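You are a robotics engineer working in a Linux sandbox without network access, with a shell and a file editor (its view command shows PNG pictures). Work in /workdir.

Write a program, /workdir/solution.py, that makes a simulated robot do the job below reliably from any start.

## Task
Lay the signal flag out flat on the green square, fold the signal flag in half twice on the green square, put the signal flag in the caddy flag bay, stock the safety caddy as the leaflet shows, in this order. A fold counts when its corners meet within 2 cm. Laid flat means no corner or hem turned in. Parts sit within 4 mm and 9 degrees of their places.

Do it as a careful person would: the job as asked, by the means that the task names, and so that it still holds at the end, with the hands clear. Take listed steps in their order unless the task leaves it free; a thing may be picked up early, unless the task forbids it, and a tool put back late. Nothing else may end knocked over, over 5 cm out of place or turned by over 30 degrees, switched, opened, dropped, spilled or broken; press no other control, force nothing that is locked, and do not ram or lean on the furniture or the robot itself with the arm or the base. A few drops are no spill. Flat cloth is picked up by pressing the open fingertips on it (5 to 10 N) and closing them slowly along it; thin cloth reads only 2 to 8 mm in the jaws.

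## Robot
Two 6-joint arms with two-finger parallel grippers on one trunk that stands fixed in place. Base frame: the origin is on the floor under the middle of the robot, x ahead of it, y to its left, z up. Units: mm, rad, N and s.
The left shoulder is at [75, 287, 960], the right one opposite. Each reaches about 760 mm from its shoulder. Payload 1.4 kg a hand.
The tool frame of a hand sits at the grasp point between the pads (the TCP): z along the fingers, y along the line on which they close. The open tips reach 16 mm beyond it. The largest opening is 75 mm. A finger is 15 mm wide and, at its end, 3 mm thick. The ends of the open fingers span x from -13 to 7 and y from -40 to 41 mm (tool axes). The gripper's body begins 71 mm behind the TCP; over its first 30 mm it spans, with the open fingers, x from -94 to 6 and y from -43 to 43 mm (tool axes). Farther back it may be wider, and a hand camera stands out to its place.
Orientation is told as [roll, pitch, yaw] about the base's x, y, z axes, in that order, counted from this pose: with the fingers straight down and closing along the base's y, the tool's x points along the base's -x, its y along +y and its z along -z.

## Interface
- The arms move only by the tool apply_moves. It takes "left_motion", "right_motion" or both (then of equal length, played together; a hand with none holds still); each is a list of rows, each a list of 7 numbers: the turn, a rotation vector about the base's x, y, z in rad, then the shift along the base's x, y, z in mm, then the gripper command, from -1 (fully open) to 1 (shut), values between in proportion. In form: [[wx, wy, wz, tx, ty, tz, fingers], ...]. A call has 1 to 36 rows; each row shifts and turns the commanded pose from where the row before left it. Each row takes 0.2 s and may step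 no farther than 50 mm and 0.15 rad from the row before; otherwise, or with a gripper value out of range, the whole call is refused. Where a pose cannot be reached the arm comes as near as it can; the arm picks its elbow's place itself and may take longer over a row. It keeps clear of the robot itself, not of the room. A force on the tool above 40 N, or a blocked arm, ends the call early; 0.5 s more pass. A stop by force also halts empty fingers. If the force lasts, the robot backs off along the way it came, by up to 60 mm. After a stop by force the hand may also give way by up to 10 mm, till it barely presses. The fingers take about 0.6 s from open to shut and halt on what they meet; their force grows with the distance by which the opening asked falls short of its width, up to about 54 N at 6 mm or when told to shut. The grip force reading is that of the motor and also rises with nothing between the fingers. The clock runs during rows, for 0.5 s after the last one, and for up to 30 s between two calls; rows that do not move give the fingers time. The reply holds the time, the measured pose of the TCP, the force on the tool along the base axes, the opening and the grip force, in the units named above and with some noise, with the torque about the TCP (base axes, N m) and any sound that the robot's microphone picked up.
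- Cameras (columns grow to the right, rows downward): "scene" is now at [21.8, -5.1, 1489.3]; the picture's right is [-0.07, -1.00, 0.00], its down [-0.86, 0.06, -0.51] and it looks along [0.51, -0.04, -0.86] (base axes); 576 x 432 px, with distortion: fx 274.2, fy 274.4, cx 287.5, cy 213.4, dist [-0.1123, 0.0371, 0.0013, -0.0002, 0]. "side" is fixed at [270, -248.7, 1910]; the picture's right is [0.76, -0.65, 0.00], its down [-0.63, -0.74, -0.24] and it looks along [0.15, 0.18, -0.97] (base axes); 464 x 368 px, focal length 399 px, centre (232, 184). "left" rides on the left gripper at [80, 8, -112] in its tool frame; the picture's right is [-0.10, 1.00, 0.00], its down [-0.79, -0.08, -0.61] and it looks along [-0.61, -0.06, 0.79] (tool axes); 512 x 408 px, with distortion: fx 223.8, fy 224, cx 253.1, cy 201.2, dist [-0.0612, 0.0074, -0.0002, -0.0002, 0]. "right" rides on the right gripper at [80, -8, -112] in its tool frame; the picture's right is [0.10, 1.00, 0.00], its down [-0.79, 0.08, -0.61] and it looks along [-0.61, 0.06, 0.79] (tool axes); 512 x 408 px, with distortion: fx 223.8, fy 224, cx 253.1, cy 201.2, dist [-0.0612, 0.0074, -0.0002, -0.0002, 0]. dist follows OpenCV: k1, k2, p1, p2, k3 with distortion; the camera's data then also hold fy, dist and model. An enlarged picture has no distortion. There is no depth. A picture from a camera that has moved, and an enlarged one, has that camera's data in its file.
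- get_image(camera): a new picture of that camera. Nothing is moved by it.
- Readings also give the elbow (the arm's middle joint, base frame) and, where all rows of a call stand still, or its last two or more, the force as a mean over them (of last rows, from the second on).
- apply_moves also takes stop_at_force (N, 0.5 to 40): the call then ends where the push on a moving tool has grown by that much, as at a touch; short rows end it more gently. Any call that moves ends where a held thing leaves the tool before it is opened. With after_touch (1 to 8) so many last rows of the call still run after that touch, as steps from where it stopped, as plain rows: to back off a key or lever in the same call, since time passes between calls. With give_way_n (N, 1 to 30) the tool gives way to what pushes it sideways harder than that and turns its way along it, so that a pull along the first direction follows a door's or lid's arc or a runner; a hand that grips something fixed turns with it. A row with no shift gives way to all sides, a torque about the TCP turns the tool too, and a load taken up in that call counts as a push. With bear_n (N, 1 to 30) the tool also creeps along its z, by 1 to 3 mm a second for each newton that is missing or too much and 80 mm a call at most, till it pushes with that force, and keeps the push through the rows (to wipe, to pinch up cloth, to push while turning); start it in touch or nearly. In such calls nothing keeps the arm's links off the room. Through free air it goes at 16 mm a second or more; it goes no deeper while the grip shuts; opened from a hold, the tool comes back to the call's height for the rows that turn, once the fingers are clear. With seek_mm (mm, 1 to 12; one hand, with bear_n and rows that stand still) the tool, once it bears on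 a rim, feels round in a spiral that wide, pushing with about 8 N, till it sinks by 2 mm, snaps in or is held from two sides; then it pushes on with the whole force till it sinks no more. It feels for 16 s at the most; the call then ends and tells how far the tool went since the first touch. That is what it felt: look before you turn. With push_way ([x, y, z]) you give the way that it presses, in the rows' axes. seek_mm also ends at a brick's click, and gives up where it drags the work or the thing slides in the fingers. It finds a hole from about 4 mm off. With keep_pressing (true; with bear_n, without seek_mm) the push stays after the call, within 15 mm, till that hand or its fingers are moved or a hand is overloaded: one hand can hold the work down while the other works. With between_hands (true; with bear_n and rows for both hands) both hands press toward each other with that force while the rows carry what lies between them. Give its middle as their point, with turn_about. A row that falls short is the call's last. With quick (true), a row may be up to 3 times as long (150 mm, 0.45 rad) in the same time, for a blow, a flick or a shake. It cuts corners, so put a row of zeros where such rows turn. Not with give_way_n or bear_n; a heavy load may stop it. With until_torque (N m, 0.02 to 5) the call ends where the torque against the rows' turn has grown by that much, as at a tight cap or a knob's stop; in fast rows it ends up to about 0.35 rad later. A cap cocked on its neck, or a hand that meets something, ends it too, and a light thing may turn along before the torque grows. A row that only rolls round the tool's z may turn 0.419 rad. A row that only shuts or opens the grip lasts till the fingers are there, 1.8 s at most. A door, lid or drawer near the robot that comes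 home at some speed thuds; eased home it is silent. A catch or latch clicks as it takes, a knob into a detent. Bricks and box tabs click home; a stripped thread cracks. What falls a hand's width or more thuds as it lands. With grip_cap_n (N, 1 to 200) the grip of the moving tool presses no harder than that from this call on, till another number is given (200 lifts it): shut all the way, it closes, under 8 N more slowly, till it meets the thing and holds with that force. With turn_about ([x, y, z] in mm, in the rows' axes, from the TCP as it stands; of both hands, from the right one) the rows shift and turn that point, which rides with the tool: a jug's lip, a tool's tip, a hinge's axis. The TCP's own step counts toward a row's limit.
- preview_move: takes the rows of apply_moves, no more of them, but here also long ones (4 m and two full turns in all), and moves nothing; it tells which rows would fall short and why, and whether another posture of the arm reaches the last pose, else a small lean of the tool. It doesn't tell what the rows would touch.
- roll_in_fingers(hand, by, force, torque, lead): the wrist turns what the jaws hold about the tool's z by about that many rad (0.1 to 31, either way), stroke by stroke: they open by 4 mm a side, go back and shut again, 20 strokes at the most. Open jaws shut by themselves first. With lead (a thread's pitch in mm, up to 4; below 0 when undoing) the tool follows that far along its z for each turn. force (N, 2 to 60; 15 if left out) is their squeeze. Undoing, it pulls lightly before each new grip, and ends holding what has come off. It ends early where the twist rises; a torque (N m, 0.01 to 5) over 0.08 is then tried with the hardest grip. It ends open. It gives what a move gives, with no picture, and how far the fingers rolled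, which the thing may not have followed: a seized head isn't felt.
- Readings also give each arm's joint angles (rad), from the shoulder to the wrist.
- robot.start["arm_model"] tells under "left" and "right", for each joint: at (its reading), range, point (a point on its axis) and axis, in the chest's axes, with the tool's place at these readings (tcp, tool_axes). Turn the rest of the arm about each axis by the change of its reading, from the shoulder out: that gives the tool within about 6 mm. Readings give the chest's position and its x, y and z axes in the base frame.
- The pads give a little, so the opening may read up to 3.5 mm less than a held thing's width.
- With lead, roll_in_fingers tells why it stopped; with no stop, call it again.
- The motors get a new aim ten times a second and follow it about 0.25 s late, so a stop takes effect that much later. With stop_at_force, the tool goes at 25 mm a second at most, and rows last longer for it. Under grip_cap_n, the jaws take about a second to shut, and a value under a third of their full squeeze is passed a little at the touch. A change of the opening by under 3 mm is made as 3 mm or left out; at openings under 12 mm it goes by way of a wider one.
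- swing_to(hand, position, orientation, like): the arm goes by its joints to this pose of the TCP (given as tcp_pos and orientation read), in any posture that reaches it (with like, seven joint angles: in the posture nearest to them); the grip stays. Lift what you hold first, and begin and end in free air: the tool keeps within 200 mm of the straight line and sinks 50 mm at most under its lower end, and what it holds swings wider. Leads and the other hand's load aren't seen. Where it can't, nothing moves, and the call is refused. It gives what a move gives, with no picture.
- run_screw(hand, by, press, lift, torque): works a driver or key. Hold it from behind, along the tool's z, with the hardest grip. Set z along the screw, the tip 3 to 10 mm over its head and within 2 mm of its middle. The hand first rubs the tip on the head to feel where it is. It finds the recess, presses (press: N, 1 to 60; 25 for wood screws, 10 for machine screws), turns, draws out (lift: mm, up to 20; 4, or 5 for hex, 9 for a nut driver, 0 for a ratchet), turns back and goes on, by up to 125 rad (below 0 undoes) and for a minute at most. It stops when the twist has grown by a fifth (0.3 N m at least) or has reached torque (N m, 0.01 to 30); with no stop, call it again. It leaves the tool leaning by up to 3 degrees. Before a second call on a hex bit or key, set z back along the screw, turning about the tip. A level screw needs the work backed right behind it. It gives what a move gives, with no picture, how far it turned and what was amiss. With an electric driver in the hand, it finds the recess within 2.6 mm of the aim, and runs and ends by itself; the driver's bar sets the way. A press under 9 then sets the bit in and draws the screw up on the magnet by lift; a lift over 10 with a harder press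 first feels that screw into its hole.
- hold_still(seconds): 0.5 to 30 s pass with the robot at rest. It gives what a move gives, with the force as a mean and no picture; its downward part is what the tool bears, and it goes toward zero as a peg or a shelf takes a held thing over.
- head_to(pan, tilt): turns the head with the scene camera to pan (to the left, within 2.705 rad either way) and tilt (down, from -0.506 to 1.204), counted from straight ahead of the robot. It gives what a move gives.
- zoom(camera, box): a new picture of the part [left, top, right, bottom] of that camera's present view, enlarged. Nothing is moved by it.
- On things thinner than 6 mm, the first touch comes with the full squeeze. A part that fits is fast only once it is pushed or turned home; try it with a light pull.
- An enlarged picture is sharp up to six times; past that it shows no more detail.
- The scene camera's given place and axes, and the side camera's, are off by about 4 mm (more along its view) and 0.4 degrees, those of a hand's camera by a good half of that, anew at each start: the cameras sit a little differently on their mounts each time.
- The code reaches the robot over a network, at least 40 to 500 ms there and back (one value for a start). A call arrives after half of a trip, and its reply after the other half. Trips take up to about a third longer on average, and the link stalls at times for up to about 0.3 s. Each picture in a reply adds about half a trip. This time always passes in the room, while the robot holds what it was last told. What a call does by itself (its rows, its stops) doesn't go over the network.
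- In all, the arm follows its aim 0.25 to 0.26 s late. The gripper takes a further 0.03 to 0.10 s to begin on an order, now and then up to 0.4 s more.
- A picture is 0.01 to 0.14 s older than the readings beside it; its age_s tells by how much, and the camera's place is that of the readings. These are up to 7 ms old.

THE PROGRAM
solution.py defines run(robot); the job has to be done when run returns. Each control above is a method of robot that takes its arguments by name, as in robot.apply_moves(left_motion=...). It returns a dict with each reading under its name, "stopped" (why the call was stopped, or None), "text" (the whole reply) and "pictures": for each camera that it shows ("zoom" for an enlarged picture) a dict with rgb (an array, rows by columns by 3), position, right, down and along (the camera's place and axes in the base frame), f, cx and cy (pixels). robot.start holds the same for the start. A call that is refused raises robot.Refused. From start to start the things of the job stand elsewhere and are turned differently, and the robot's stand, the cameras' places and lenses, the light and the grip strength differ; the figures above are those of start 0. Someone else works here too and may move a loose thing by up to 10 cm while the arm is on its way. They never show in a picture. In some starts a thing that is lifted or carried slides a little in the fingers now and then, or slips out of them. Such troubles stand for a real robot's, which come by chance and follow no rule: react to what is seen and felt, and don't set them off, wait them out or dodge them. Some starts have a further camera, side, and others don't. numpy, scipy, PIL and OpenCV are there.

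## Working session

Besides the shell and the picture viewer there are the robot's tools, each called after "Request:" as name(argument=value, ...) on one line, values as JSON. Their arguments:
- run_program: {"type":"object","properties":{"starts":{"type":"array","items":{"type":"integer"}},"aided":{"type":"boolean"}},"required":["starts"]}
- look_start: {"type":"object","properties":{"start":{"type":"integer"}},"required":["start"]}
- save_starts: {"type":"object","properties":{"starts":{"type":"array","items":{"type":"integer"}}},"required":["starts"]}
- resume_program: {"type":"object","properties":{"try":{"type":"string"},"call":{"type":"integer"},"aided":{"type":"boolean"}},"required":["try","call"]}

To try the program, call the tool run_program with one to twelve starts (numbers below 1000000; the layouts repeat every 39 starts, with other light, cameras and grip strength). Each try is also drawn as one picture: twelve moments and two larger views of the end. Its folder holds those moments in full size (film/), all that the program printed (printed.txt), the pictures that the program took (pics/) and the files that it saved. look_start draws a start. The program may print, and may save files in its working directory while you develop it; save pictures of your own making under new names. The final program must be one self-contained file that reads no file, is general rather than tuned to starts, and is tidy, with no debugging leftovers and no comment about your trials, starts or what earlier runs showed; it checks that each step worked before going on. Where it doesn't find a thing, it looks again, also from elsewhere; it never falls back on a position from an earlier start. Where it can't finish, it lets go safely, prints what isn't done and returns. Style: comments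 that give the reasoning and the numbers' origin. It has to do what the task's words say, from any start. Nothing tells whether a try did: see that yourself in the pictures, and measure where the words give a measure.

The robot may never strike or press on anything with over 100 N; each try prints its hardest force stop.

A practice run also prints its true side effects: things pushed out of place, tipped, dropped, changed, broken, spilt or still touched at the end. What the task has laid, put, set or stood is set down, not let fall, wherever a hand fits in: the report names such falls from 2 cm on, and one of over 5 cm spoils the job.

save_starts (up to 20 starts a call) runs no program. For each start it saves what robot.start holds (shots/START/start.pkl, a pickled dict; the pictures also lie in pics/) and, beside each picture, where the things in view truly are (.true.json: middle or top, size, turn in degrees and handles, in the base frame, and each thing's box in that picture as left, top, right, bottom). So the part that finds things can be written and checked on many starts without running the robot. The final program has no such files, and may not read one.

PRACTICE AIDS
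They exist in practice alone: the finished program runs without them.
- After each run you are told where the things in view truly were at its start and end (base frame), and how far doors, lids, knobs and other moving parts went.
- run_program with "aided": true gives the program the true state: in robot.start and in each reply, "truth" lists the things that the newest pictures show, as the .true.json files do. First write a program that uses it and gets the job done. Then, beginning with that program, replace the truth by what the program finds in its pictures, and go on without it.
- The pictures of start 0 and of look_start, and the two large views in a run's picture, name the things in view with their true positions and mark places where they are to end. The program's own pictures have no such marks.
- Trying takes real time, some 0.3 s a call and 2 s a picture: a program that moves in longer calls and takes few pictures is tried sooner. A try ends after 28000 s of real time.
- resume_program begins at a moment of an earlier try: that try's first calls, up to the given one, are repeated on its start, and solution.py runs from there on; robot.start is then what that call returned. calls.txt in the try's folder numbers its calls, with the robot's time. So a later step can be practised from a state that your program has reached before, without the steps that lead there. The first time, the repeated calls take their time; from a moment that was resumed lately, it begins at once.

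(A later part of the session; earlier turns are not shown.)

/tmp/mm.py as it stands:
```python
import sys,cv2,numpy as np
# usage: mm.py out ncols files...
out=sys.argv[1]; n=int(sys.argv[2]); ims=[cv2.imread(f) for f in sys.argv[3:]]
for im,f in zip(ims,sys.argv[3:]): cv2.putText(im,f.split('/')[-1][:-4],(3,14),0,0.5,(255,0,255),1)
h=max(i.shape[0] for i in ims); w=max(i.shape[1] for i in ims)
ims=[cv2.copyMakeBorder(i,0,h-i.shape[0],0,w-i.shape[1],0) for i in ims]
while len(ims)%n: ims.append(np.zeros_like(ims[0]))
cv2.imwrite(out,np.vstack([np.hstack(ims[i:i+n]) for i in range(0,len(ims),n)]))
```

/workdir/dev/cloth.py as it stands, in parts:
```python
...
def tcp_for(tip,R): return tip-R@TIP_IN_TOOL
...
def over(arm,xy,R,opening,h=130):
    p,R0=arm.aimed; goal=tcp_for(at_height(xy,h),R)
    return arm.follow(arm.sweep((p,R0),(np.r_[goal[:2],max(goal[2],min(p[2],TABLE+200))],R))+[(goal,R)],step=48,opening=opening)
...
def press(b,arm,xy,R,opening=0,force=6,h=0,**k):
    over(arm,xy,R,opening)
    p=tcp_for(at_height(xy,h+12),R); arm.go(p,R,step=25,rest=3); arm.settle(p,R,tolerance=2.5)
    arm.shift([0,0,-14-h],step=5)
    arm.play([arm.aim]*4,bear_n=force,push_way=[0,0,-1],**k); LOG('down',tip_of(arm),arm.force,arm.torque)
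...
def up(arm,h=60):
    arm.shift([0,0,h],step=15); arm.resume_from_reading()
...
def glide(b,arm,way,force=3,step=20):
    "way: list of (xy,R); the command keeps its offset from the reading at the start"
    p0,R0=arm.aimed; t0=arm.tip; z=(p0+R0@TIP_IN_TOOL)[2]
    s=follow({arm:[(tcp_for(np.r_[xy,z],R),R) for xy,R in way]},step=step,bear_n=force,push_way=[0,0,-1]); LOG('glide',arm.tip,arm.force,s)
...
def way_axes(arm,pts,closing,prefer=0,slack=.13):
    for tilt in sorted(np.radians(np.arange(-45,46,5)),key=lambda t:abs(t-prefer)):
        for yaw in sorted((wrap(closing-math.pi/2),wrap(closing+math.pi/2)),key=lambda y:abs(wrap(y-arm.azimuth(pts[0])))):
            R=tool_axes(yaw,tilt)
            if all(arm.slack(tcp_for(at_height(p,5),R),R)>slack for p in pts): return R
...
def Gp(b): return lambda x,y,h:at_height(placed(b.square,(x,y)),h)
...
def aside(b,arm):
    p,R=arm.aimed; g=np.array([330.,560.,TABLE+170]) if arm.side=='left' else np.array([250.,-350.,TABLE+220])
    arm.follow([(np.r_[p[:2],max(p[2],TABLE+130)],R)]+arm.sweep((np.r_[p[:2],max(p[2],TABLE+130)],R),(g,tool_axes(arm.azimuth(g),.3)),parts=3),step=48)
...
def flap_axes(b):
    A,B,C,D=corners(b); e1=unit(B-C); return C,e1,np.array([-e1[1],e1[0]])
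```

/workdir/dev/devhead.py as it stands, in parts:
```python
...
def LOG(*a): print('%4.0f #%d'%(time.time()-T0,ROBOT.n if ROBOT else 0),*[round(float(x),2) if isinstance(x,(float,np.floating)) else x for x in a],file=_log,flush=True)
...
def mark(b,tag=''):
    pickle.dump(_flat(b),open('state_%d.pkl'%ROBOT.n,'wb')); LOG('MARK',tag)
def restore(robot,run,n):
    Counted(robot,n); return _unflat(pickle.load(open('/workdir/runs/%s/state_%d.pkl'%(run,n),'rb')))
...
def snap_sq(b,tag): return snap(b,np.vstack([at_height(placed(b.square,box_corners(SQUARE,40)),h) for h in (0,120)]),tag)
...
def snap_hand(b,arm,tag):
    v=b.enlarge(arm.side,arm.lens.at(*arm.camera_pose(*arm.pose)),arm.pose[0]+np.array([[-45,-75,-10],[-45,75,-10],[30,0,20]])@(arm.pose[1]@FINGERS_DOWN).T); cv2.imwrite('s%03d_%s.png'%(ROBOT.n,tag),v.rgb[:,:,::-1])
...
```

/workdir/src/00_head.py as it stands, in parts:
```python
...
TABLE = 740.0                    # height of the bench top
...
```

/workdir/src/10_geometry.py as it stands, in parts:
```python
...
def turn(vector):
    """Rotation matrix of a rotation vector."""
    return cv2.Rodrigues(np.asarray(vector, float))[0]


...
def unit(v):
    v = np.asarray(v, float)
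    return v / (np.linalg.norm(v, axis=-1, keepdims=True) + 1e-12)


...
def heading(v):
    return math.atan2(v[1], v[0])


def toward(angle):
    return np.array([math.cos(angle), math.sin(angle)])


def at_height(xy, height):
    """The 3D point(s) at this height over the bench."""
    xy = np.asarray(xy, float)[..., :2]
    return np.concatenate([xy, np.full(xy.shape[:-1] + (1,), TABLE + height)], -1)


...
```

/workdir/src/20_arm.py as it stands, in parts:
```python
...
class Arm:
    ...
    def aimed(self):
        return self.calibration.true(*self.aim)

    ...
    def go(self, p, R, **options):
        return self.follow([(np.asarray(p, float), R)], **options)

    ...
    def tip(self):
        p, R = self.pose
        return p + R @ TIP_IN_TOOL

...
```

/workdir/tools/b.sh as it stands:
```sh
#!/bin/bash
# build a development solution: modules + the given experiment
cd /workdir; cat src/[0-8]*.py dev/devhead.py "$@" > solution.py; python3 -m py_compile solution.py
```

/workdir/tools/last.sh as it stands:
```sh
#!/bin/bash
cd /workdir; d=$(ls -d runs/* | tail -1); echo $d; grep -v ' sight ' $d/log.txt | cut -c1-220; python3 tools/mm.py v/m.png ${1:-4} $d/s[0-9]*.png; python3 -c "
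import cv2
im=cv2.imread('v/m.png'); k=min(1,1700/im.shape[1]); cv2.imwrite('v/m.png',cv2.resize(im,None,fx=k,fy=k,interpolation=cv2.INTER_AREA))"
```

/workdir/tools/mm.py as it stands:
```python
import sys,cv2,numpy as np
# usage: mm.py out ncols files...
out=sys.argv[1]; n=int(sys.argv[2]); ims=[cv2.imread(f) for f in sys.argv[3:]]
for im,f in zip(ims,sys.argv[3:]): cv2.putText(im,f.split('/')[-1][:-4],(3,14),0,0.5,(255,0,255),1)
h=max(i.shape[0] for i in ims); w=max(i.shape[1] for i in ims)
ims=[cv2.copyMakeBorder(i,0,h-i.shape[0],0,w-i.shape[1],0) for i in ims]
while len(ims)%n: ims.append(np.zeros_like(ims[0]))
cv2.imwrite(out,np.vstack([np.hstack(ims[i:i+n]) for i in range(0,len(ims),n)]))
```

View /workdir/v/m.png

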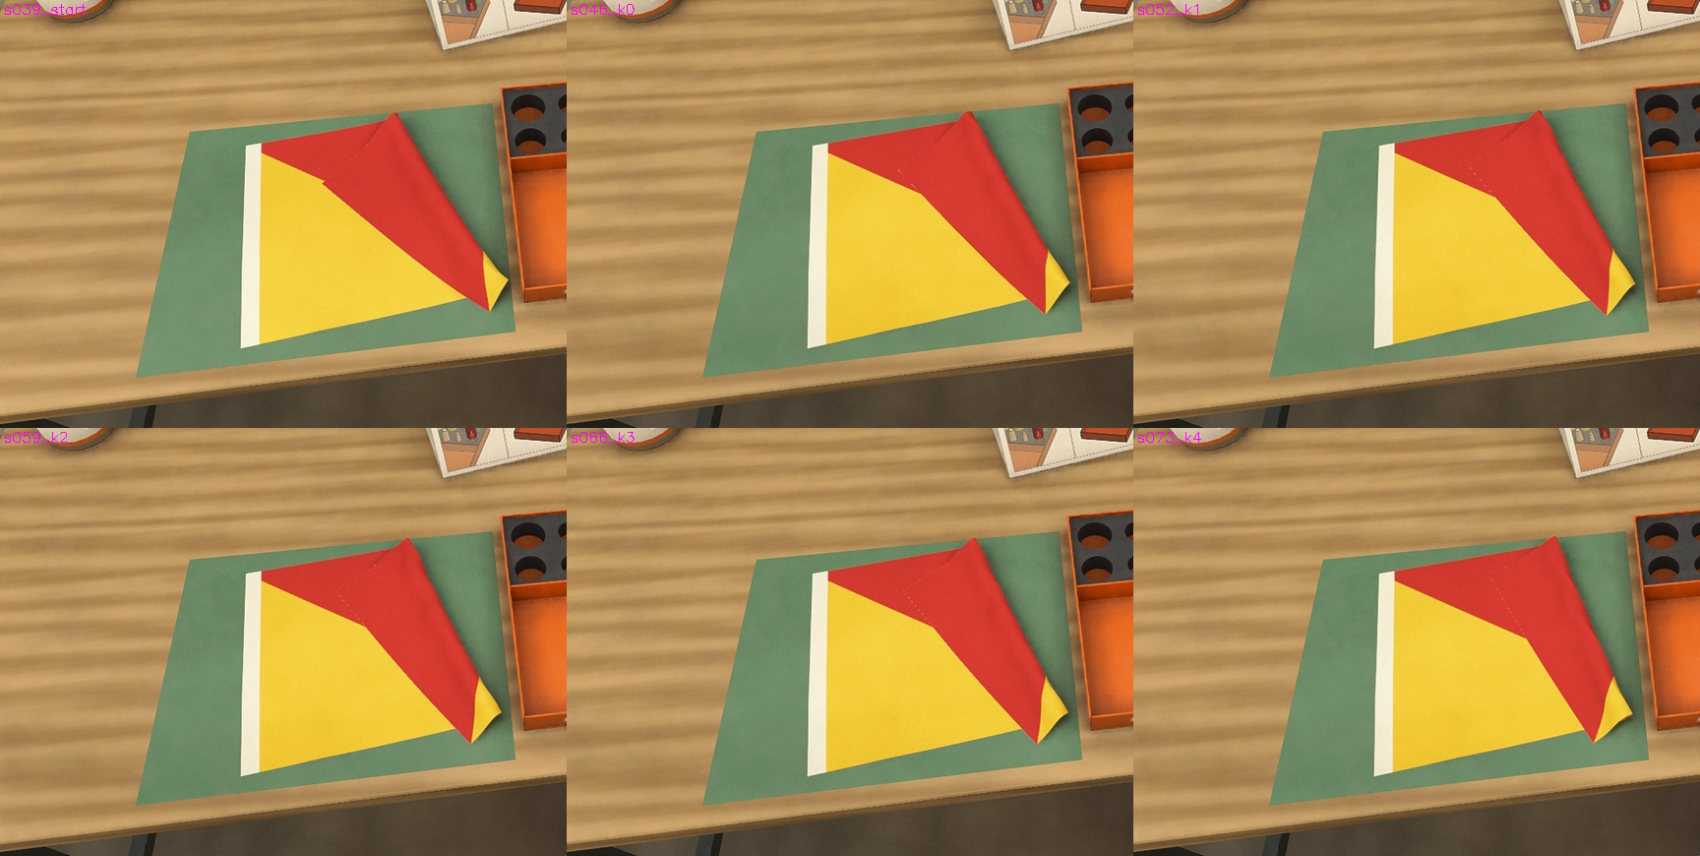

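```bash
cd /workdir && cat >> dev/cloth.py <<'EOF'
def stroke(b,arm,a,e,h,opening=70,step=8,pics=False):
    "level stroke; the height is steered while moving so that friction acts the same way throughout"
    d=unit(e-a); R=way_axes(arm,[a,e],heading(d)+math.pi/2)
    if R is None: LOG('no reach'); return
    a0=a-25*d
    over(arm,a0,R,opening,h=60)
    arm.go(tcp_for(at_height(a0,h+6),R),R,step=20); 
    pts=[a]+[a+(e-a)*k for k in (.25,.6,1)]; dz=0; zs=[]
    for q in pts:
        arm.go(tcp_for(at_height(q,h+dz),R),R,step=step); dz+=TABLE+h-arm.tip[2]; zs.append(arm.tip[2]-TABLE)
        if pics: snap_hand(b,arm,'st')
    LOG('stroke',a,e,np.array(zs))
    arm.go(arm.aimed[0]+[0,0,70],R)
EOF
cat > dev/e35.py <<'EOF'
def run(robot):
    b=restore(robot,'009_start0',38); L,R=b.left,b.right; snap_sq(b,'start'); G=Gp(b)
    f0=np.array([355.,7]); t=toward(math.radians(23)); n=toward(math.radians(-67))
    for k,(s,adv,h) in enumerate(((60,0,15),(70,5,14),(120,5,14),(130,15,14),(170,15,14))):
        p=f0+s*t+adv*n
        stroke(b,L,p-65*n,p+min(25,(p[1]+3)/.92)*n,h)
        aside(b,L); snap_sq(b,'k%d'%k); mark(b)
EOF
tools/b.sh dev/cloth.py dev/e35.py
```

```text
(no output)
```

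Request:
resume_program(try="009_start0", call=38, aided=true)

```text
start 0: the program ran to its end; ended at 160 s after 46 calls; force stops 0; side effects: none; picture: runs/041_start0/film.png
truly, at the start (base frame, mm): signal flag middle [485.0, 176.0, 743.0], its own corners [[326.0, 320.0, 740.0], [334.0, 25.0, 740.0], [550.0, 239.0, 741.0], [629.0, 351.0, 740.0]], 74% lying open; green square top [485.0, 215.0, 740.0], turned -90.0 degrees; caddy flag bay top [437.0, -135.0, 744.0], turned -90.0 degrees; signal horn middle [485.0, -342.0, 804.0], turned 43.0 degrees; flashlight middle [572.0, -547.0, 797.0], turned 57.0 degrees; spare plug tube middle [487.0, -420.0, 790.0], turned -137.0 degrees; shear pin tube middle [365.0, -455.0, 775.0], turned -53.0 degrees; large bung middle [425.0, -474.0, 782.0], turned 18.0 degrees; medium bung middle [553.0, -440.0, 776.0], turned -125.0 degrees; small bung middle [420.0, -359.0, 770.0], turned -109.0 degrees; patch tub middle [360.0, -324.0, 778.0], turned -177.0 degrees; safety caddy middle [500.0, -135.0, 760.0], turned -90.0 degrees
truly, at the end (base frame, mm): signal flag middle [488.0, 171.0, 743.0], its own corners [[325.0, 318.0, 740.0], [344.0, 23.0, 740.0], [564.0, 219.0, 741.0], [629.0, 351.0, 740.0]], 76% lying open; green square top [485.0, 215.0, 740.0], turned -90.0 degrees; caddy flag bay top [437.0, -137.0, 744.0], turned -90.0 degrees; signal horn middle [485.0, -342.0, 804.0], turned 43.0 degrees; flashlight middle [572.0, -547.0, 797.0], turned 57.0 degrees; spare plug tube middle [487.0, -420.0, 790.0], turned -137.0 degrees; shear pin tube middle [365.0, -455.0, 775.0], turned -53.0 degrees; large bung middle [425.0, -474.0, 782.0], turned 18.0 degrees; medium bung middle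 [553.0, -440.0, 776.0], turned -125.0 degrees; small bung middle [420.0, -359.0, 770.0], turned -109.0 degrees; patch tub middle [360.0, -324.0, 778.0], turned -177.0 degrees
```

```bash
cd /workdir && tools/last.sh 3
```

```text
runs/041_start0
   1 #39 snap start [[326.0, 320.0, 740.0], [334.0, 25.0, 740.0], [550.0, 239.0, 741.0], [629.0, 351.0, 740.0]] 769.0 0.74
  26 #45 stroke [384.83  90.28] [420.     7.43] [15.46 14.97 15.09 16.47]
  37 #48 snap k0 [[325.0, 319.0, 740.0], [339.0, 17.0, 740.0], [548.0, 238.0, 741.0], [629.0, 351.0, 740.0]] 768.0 0.74
  37 #48 MARK 
  60 #54 stroke [395.99  89.58] [431.16   6.74] [14.35 14.49 14.17 15.89]
  70 #57 snap k1 [[325.0, 319.0, 740.0], [343.0, 11.0, 740.0], [546.0, 236.0, 741.0], [629.0, 351.0, 740.0]] 768.0 0.75
  70 #57 MARK 
  94 #63 stroke [442.02 109.12] [477.18  26.27] [13.95 15.4  13.1  14.7 ]
 101 #66 snap k2 [[325.0, 318.0, 740.0], [344.0, 20.0, 740.0], [551.0, 227.0, 741.0], [629.0, 351.0, 740.0]] 769.0 0.76
 101 #66 MARK 
 124 #72 stroke [455.13 103.82] [490.29  20.97] [14.34 14.   14.81 15.52]
 131 #75 snap k3 [[325.0, 318.0, 740.0], [345.0, 22.0, 740.0], [551.0, 225.0, 741.0], [629.0, 351.0, 740.0]] 771.0 0.76
 131 #75 MARK 
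 162 #81 stroke [491.95 119.45] [527.12  36.6 ] [13.7  14.32 14.78 13.26]
 169 #84 snap k4 [[325.0, 318.0, 740.0], [344.0, 23.0, 740.0], [564.0, 219.0, 741.0], [629.0, 351.0, 740.0]] 773.0 0.76
 169 #84 MARK 
```

View /workdir/v/m.png

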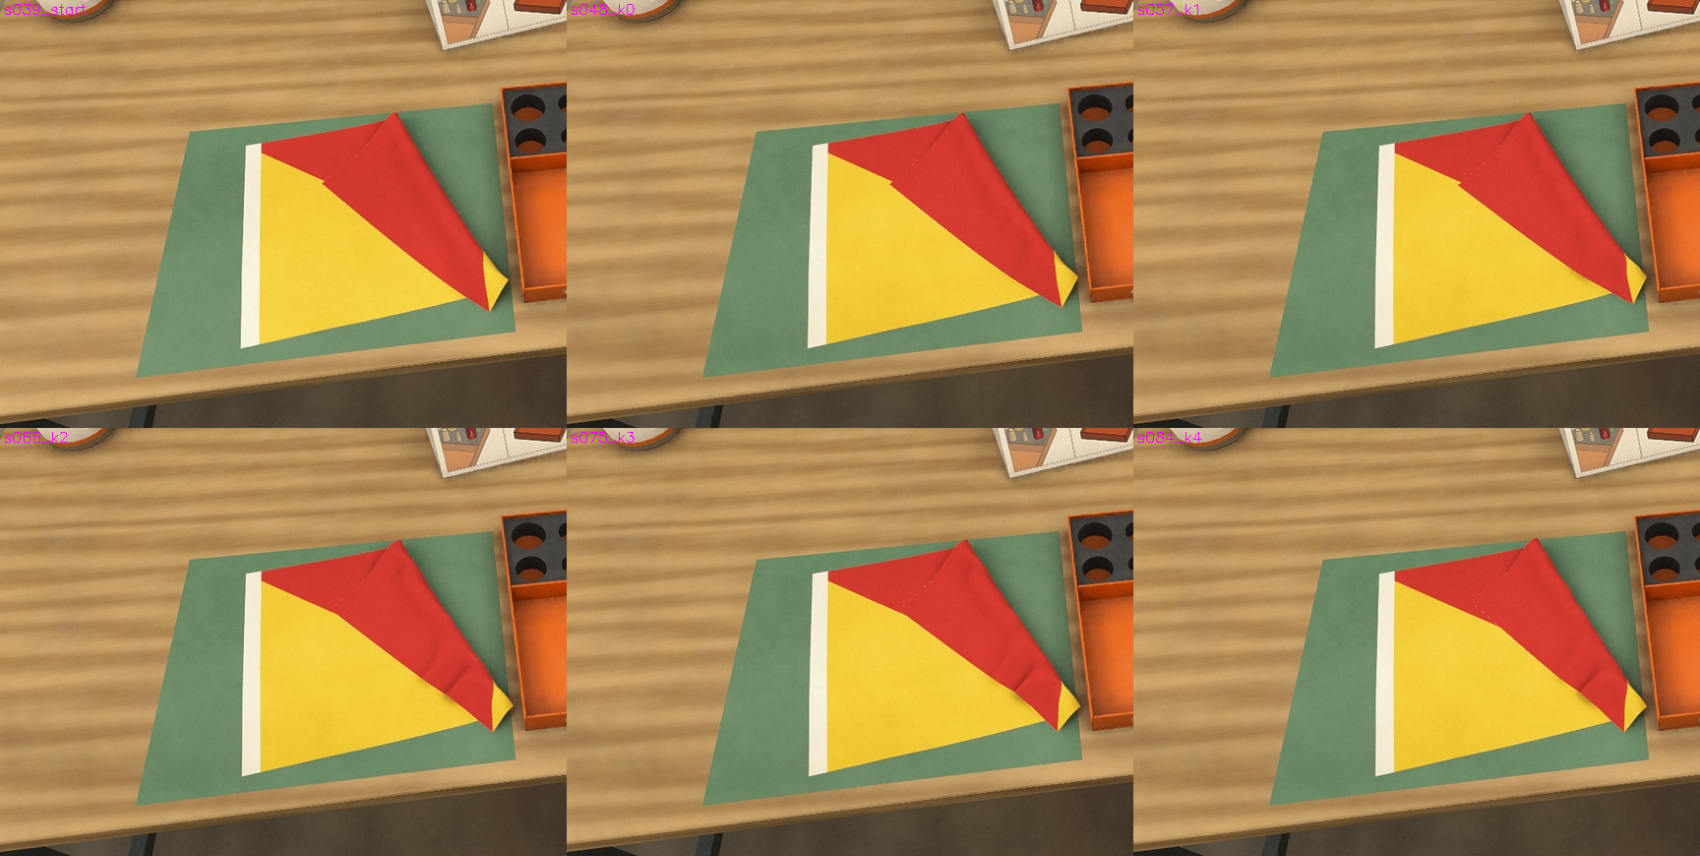

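```bash
cd /workdir && cat > dev/e36.py <<'EOF'
def run(robot):
    b=restore(robot,'009_start0',38); L,R=b.left,b.right; snap_sq(b,'start'); G=Gp(b)
    C,e1,e2=flap_axes(b); a=C+110*e1-14*e2
    R0=way_axes(L,[a],heading(e1)); press(b,L,a,R0,75,4); snap_hand(b,L,'down')
    for k,(by,ang,step) in enumerate((((0,40),0,3),((0,40),0,10),((-40,0),0,3),((40,0),0,3),((0,0),30,3),((0,0),30,3))):
        a=a+by; R0=turn([0,0,math.radians(ang)])@R0
        glide(b,L,[(a,R0)],force=4,step=step); snap_sq(b,'k%d'%k)
    up(L); aside(b,L); snap_sq(b,'end'); mark(b)
EOF
tools/b.sh dev/cloth.py dev/e36.py
```

```text
(no output)
```

Request:
resume_program(try="009_start0", call=38, aided=true)

```text
start 0: the program ran to its end; ended at 110 s after 21 calls; force stops 0; side effects: none; picture: runs/042_start0/film.png
truly, at the start (base frame, mm): signal flag middle [485.0, 176.0, 743.0], its own corners [[326.0, 320.0, 740.0], [334.0, 25.0, 740.0], [550.0, 239.0, 741.0], [629.0, 351.0, 740.0]], 74% lying open; green square top [485.0, 215.0, 740.0], turned -90.0 degrees; caddy flag bay top [437.0, -135.0, 744.0], turned -90.0 degrees; signal horn middle [485.0, -342.0, 804.0], turned 43.0 degrees; flashlight middle [572.0, -547.0, 797.0], turned 57.0 degrees; spare plug tube middle [487.0, -420.0, 790.0], turned -137.0 degrees; shear pin tube middle [365.0, -455.0, 775.0], turned -53.0 degrees; large bung middle [425.0, -474.0, 782.0], turned 18.0 degrees; medium bung middle [553.0, -440.0, 776.0], turned -125.0 degrees; small bung middle [420.0, -359.0, 770.0], turned -109.0 degrees; patch tub middle [360.0, -324.0, 778.0], turned -177.0 degrees; safety caddy middle [500.0, -135.0, 760.0], turned -90.0 degrees
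truly, at the end (base frame, mm): signal flag middle [490.0, 258.0, 744.0], its own corners [[284.0, 298.0, 740.0], [438.0, 57.0, 740.0], [518.0, 350.0, 741.0], [533.0, 474.0, 740.0]], 70% lying open; green square top [485.0, 215.0, 740.0], turned -90.0 degrees; caddy flag bay top [437.0, -135.0, 744.0], turned -90.0 degrees; signal horn middle [485.0, -342.0, 804.0], turned 43.0 degrees; flashlight middle [572.0, -547.0, 797.0], turned 57.0 degrees; spare plug tube middle [487.0, -420.0, 790.0], turned -137.0 degrees; shear pin tube middle [365.0, -455.0, 775.0], turned -53.0 degrees; large bung middle [425.0, -474.0, 782.0], turned 18.0 degrees; medium bung middle [553.0, -440.0, 776.0], turned -125.0 degrees; small bung middle [420.0, -359.0, 770.0], turned -109.0 degrees; patch tub middle [360.0, -324.0, 778.0], turned -177.0 degrees
```

```bash
cd /workdir && tools/last.sh 3
```

```text
runs/042_start0
   1 #39 snap start [[326.0, 320.0, 740.0], [334.0, 25.0, 740.0], [550.0, 239.0, 741.0], [629.0, 351.0, 740.0]] 769.0 0.74
  15 #43 down [453.84 173.37 736.39] [-0.4  -0.18  3.66] [-0.2   0.12  0.06]
  36 #45 glide [454.52 210.37 736.54] [ 2.7 -2.8  5.1] None
  38 #46 snap k0 [[328.0, 355.0, 740.0], [334.0, 61.0, 740.0], [552.0, 274.0, 741.0], [632.0, 383.0, 740.0]] 766.0 0.73
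  50 #47 glide [454.42 250.91 736.27] [ 2.5 -2.5  5.2] None
  53 #48 snap k1 [[329.0, 364.0, 740.0], [341.0, 94.0, 740.0], [553.0, 300.0, 760.0], [633.0, 390.0, 740.0]] 781.0 0.65
  75 #49 glide [416.58 253.73 736.56] [3.5 0.4 5.2] None
  77 #50 snap k2 [[297.0, 399.0, 740.0], [301.0, 104.0, 740.0], [519.0, 316.0, 741.0], [602.0, 414.0, 740.0]] 769.0 0.71
  93 #51 glide [450.14 254.53 735.76] [-4.   0.8  5.1] None
  95 #52 snap k3 [[326.0, 395.0, 740.0], [332.0, 104.0, 740.0], [551.0, 314.0, 741.0], [631.0, 414.0, 740.0]] 769.0 0.71
 114 #53 glide [447.86 255.38 736.14] [-4.2  0.6  4.2] None
 116 #54 snap k4 [[305.0, 360.0, 740.0], [374.0, 78.0, 740.0], [543.0, 330.0, 741.0], [598.0, 445.0, 740.0]] 770.0 0.71
 134 #55 glide [446.55 251.62 736.26] [0.1 0.5 5.5] None
 137 #56 snap k5 [[284.0, 298.0, 740.0], [436.0, 58.0, 740.0], [517.0, 349.0, 741.0], [534.0, 473.0, 740.0]] 773.0 0.69
 145 #59 snap end [[284.0, 298.0, 740.0], [438.0, 57.0, 740.0], [518.0, 350.0, 741.0], [533.0, 474.0, 740.0]] 771.0 0.7
 145 #59 MARK 
```

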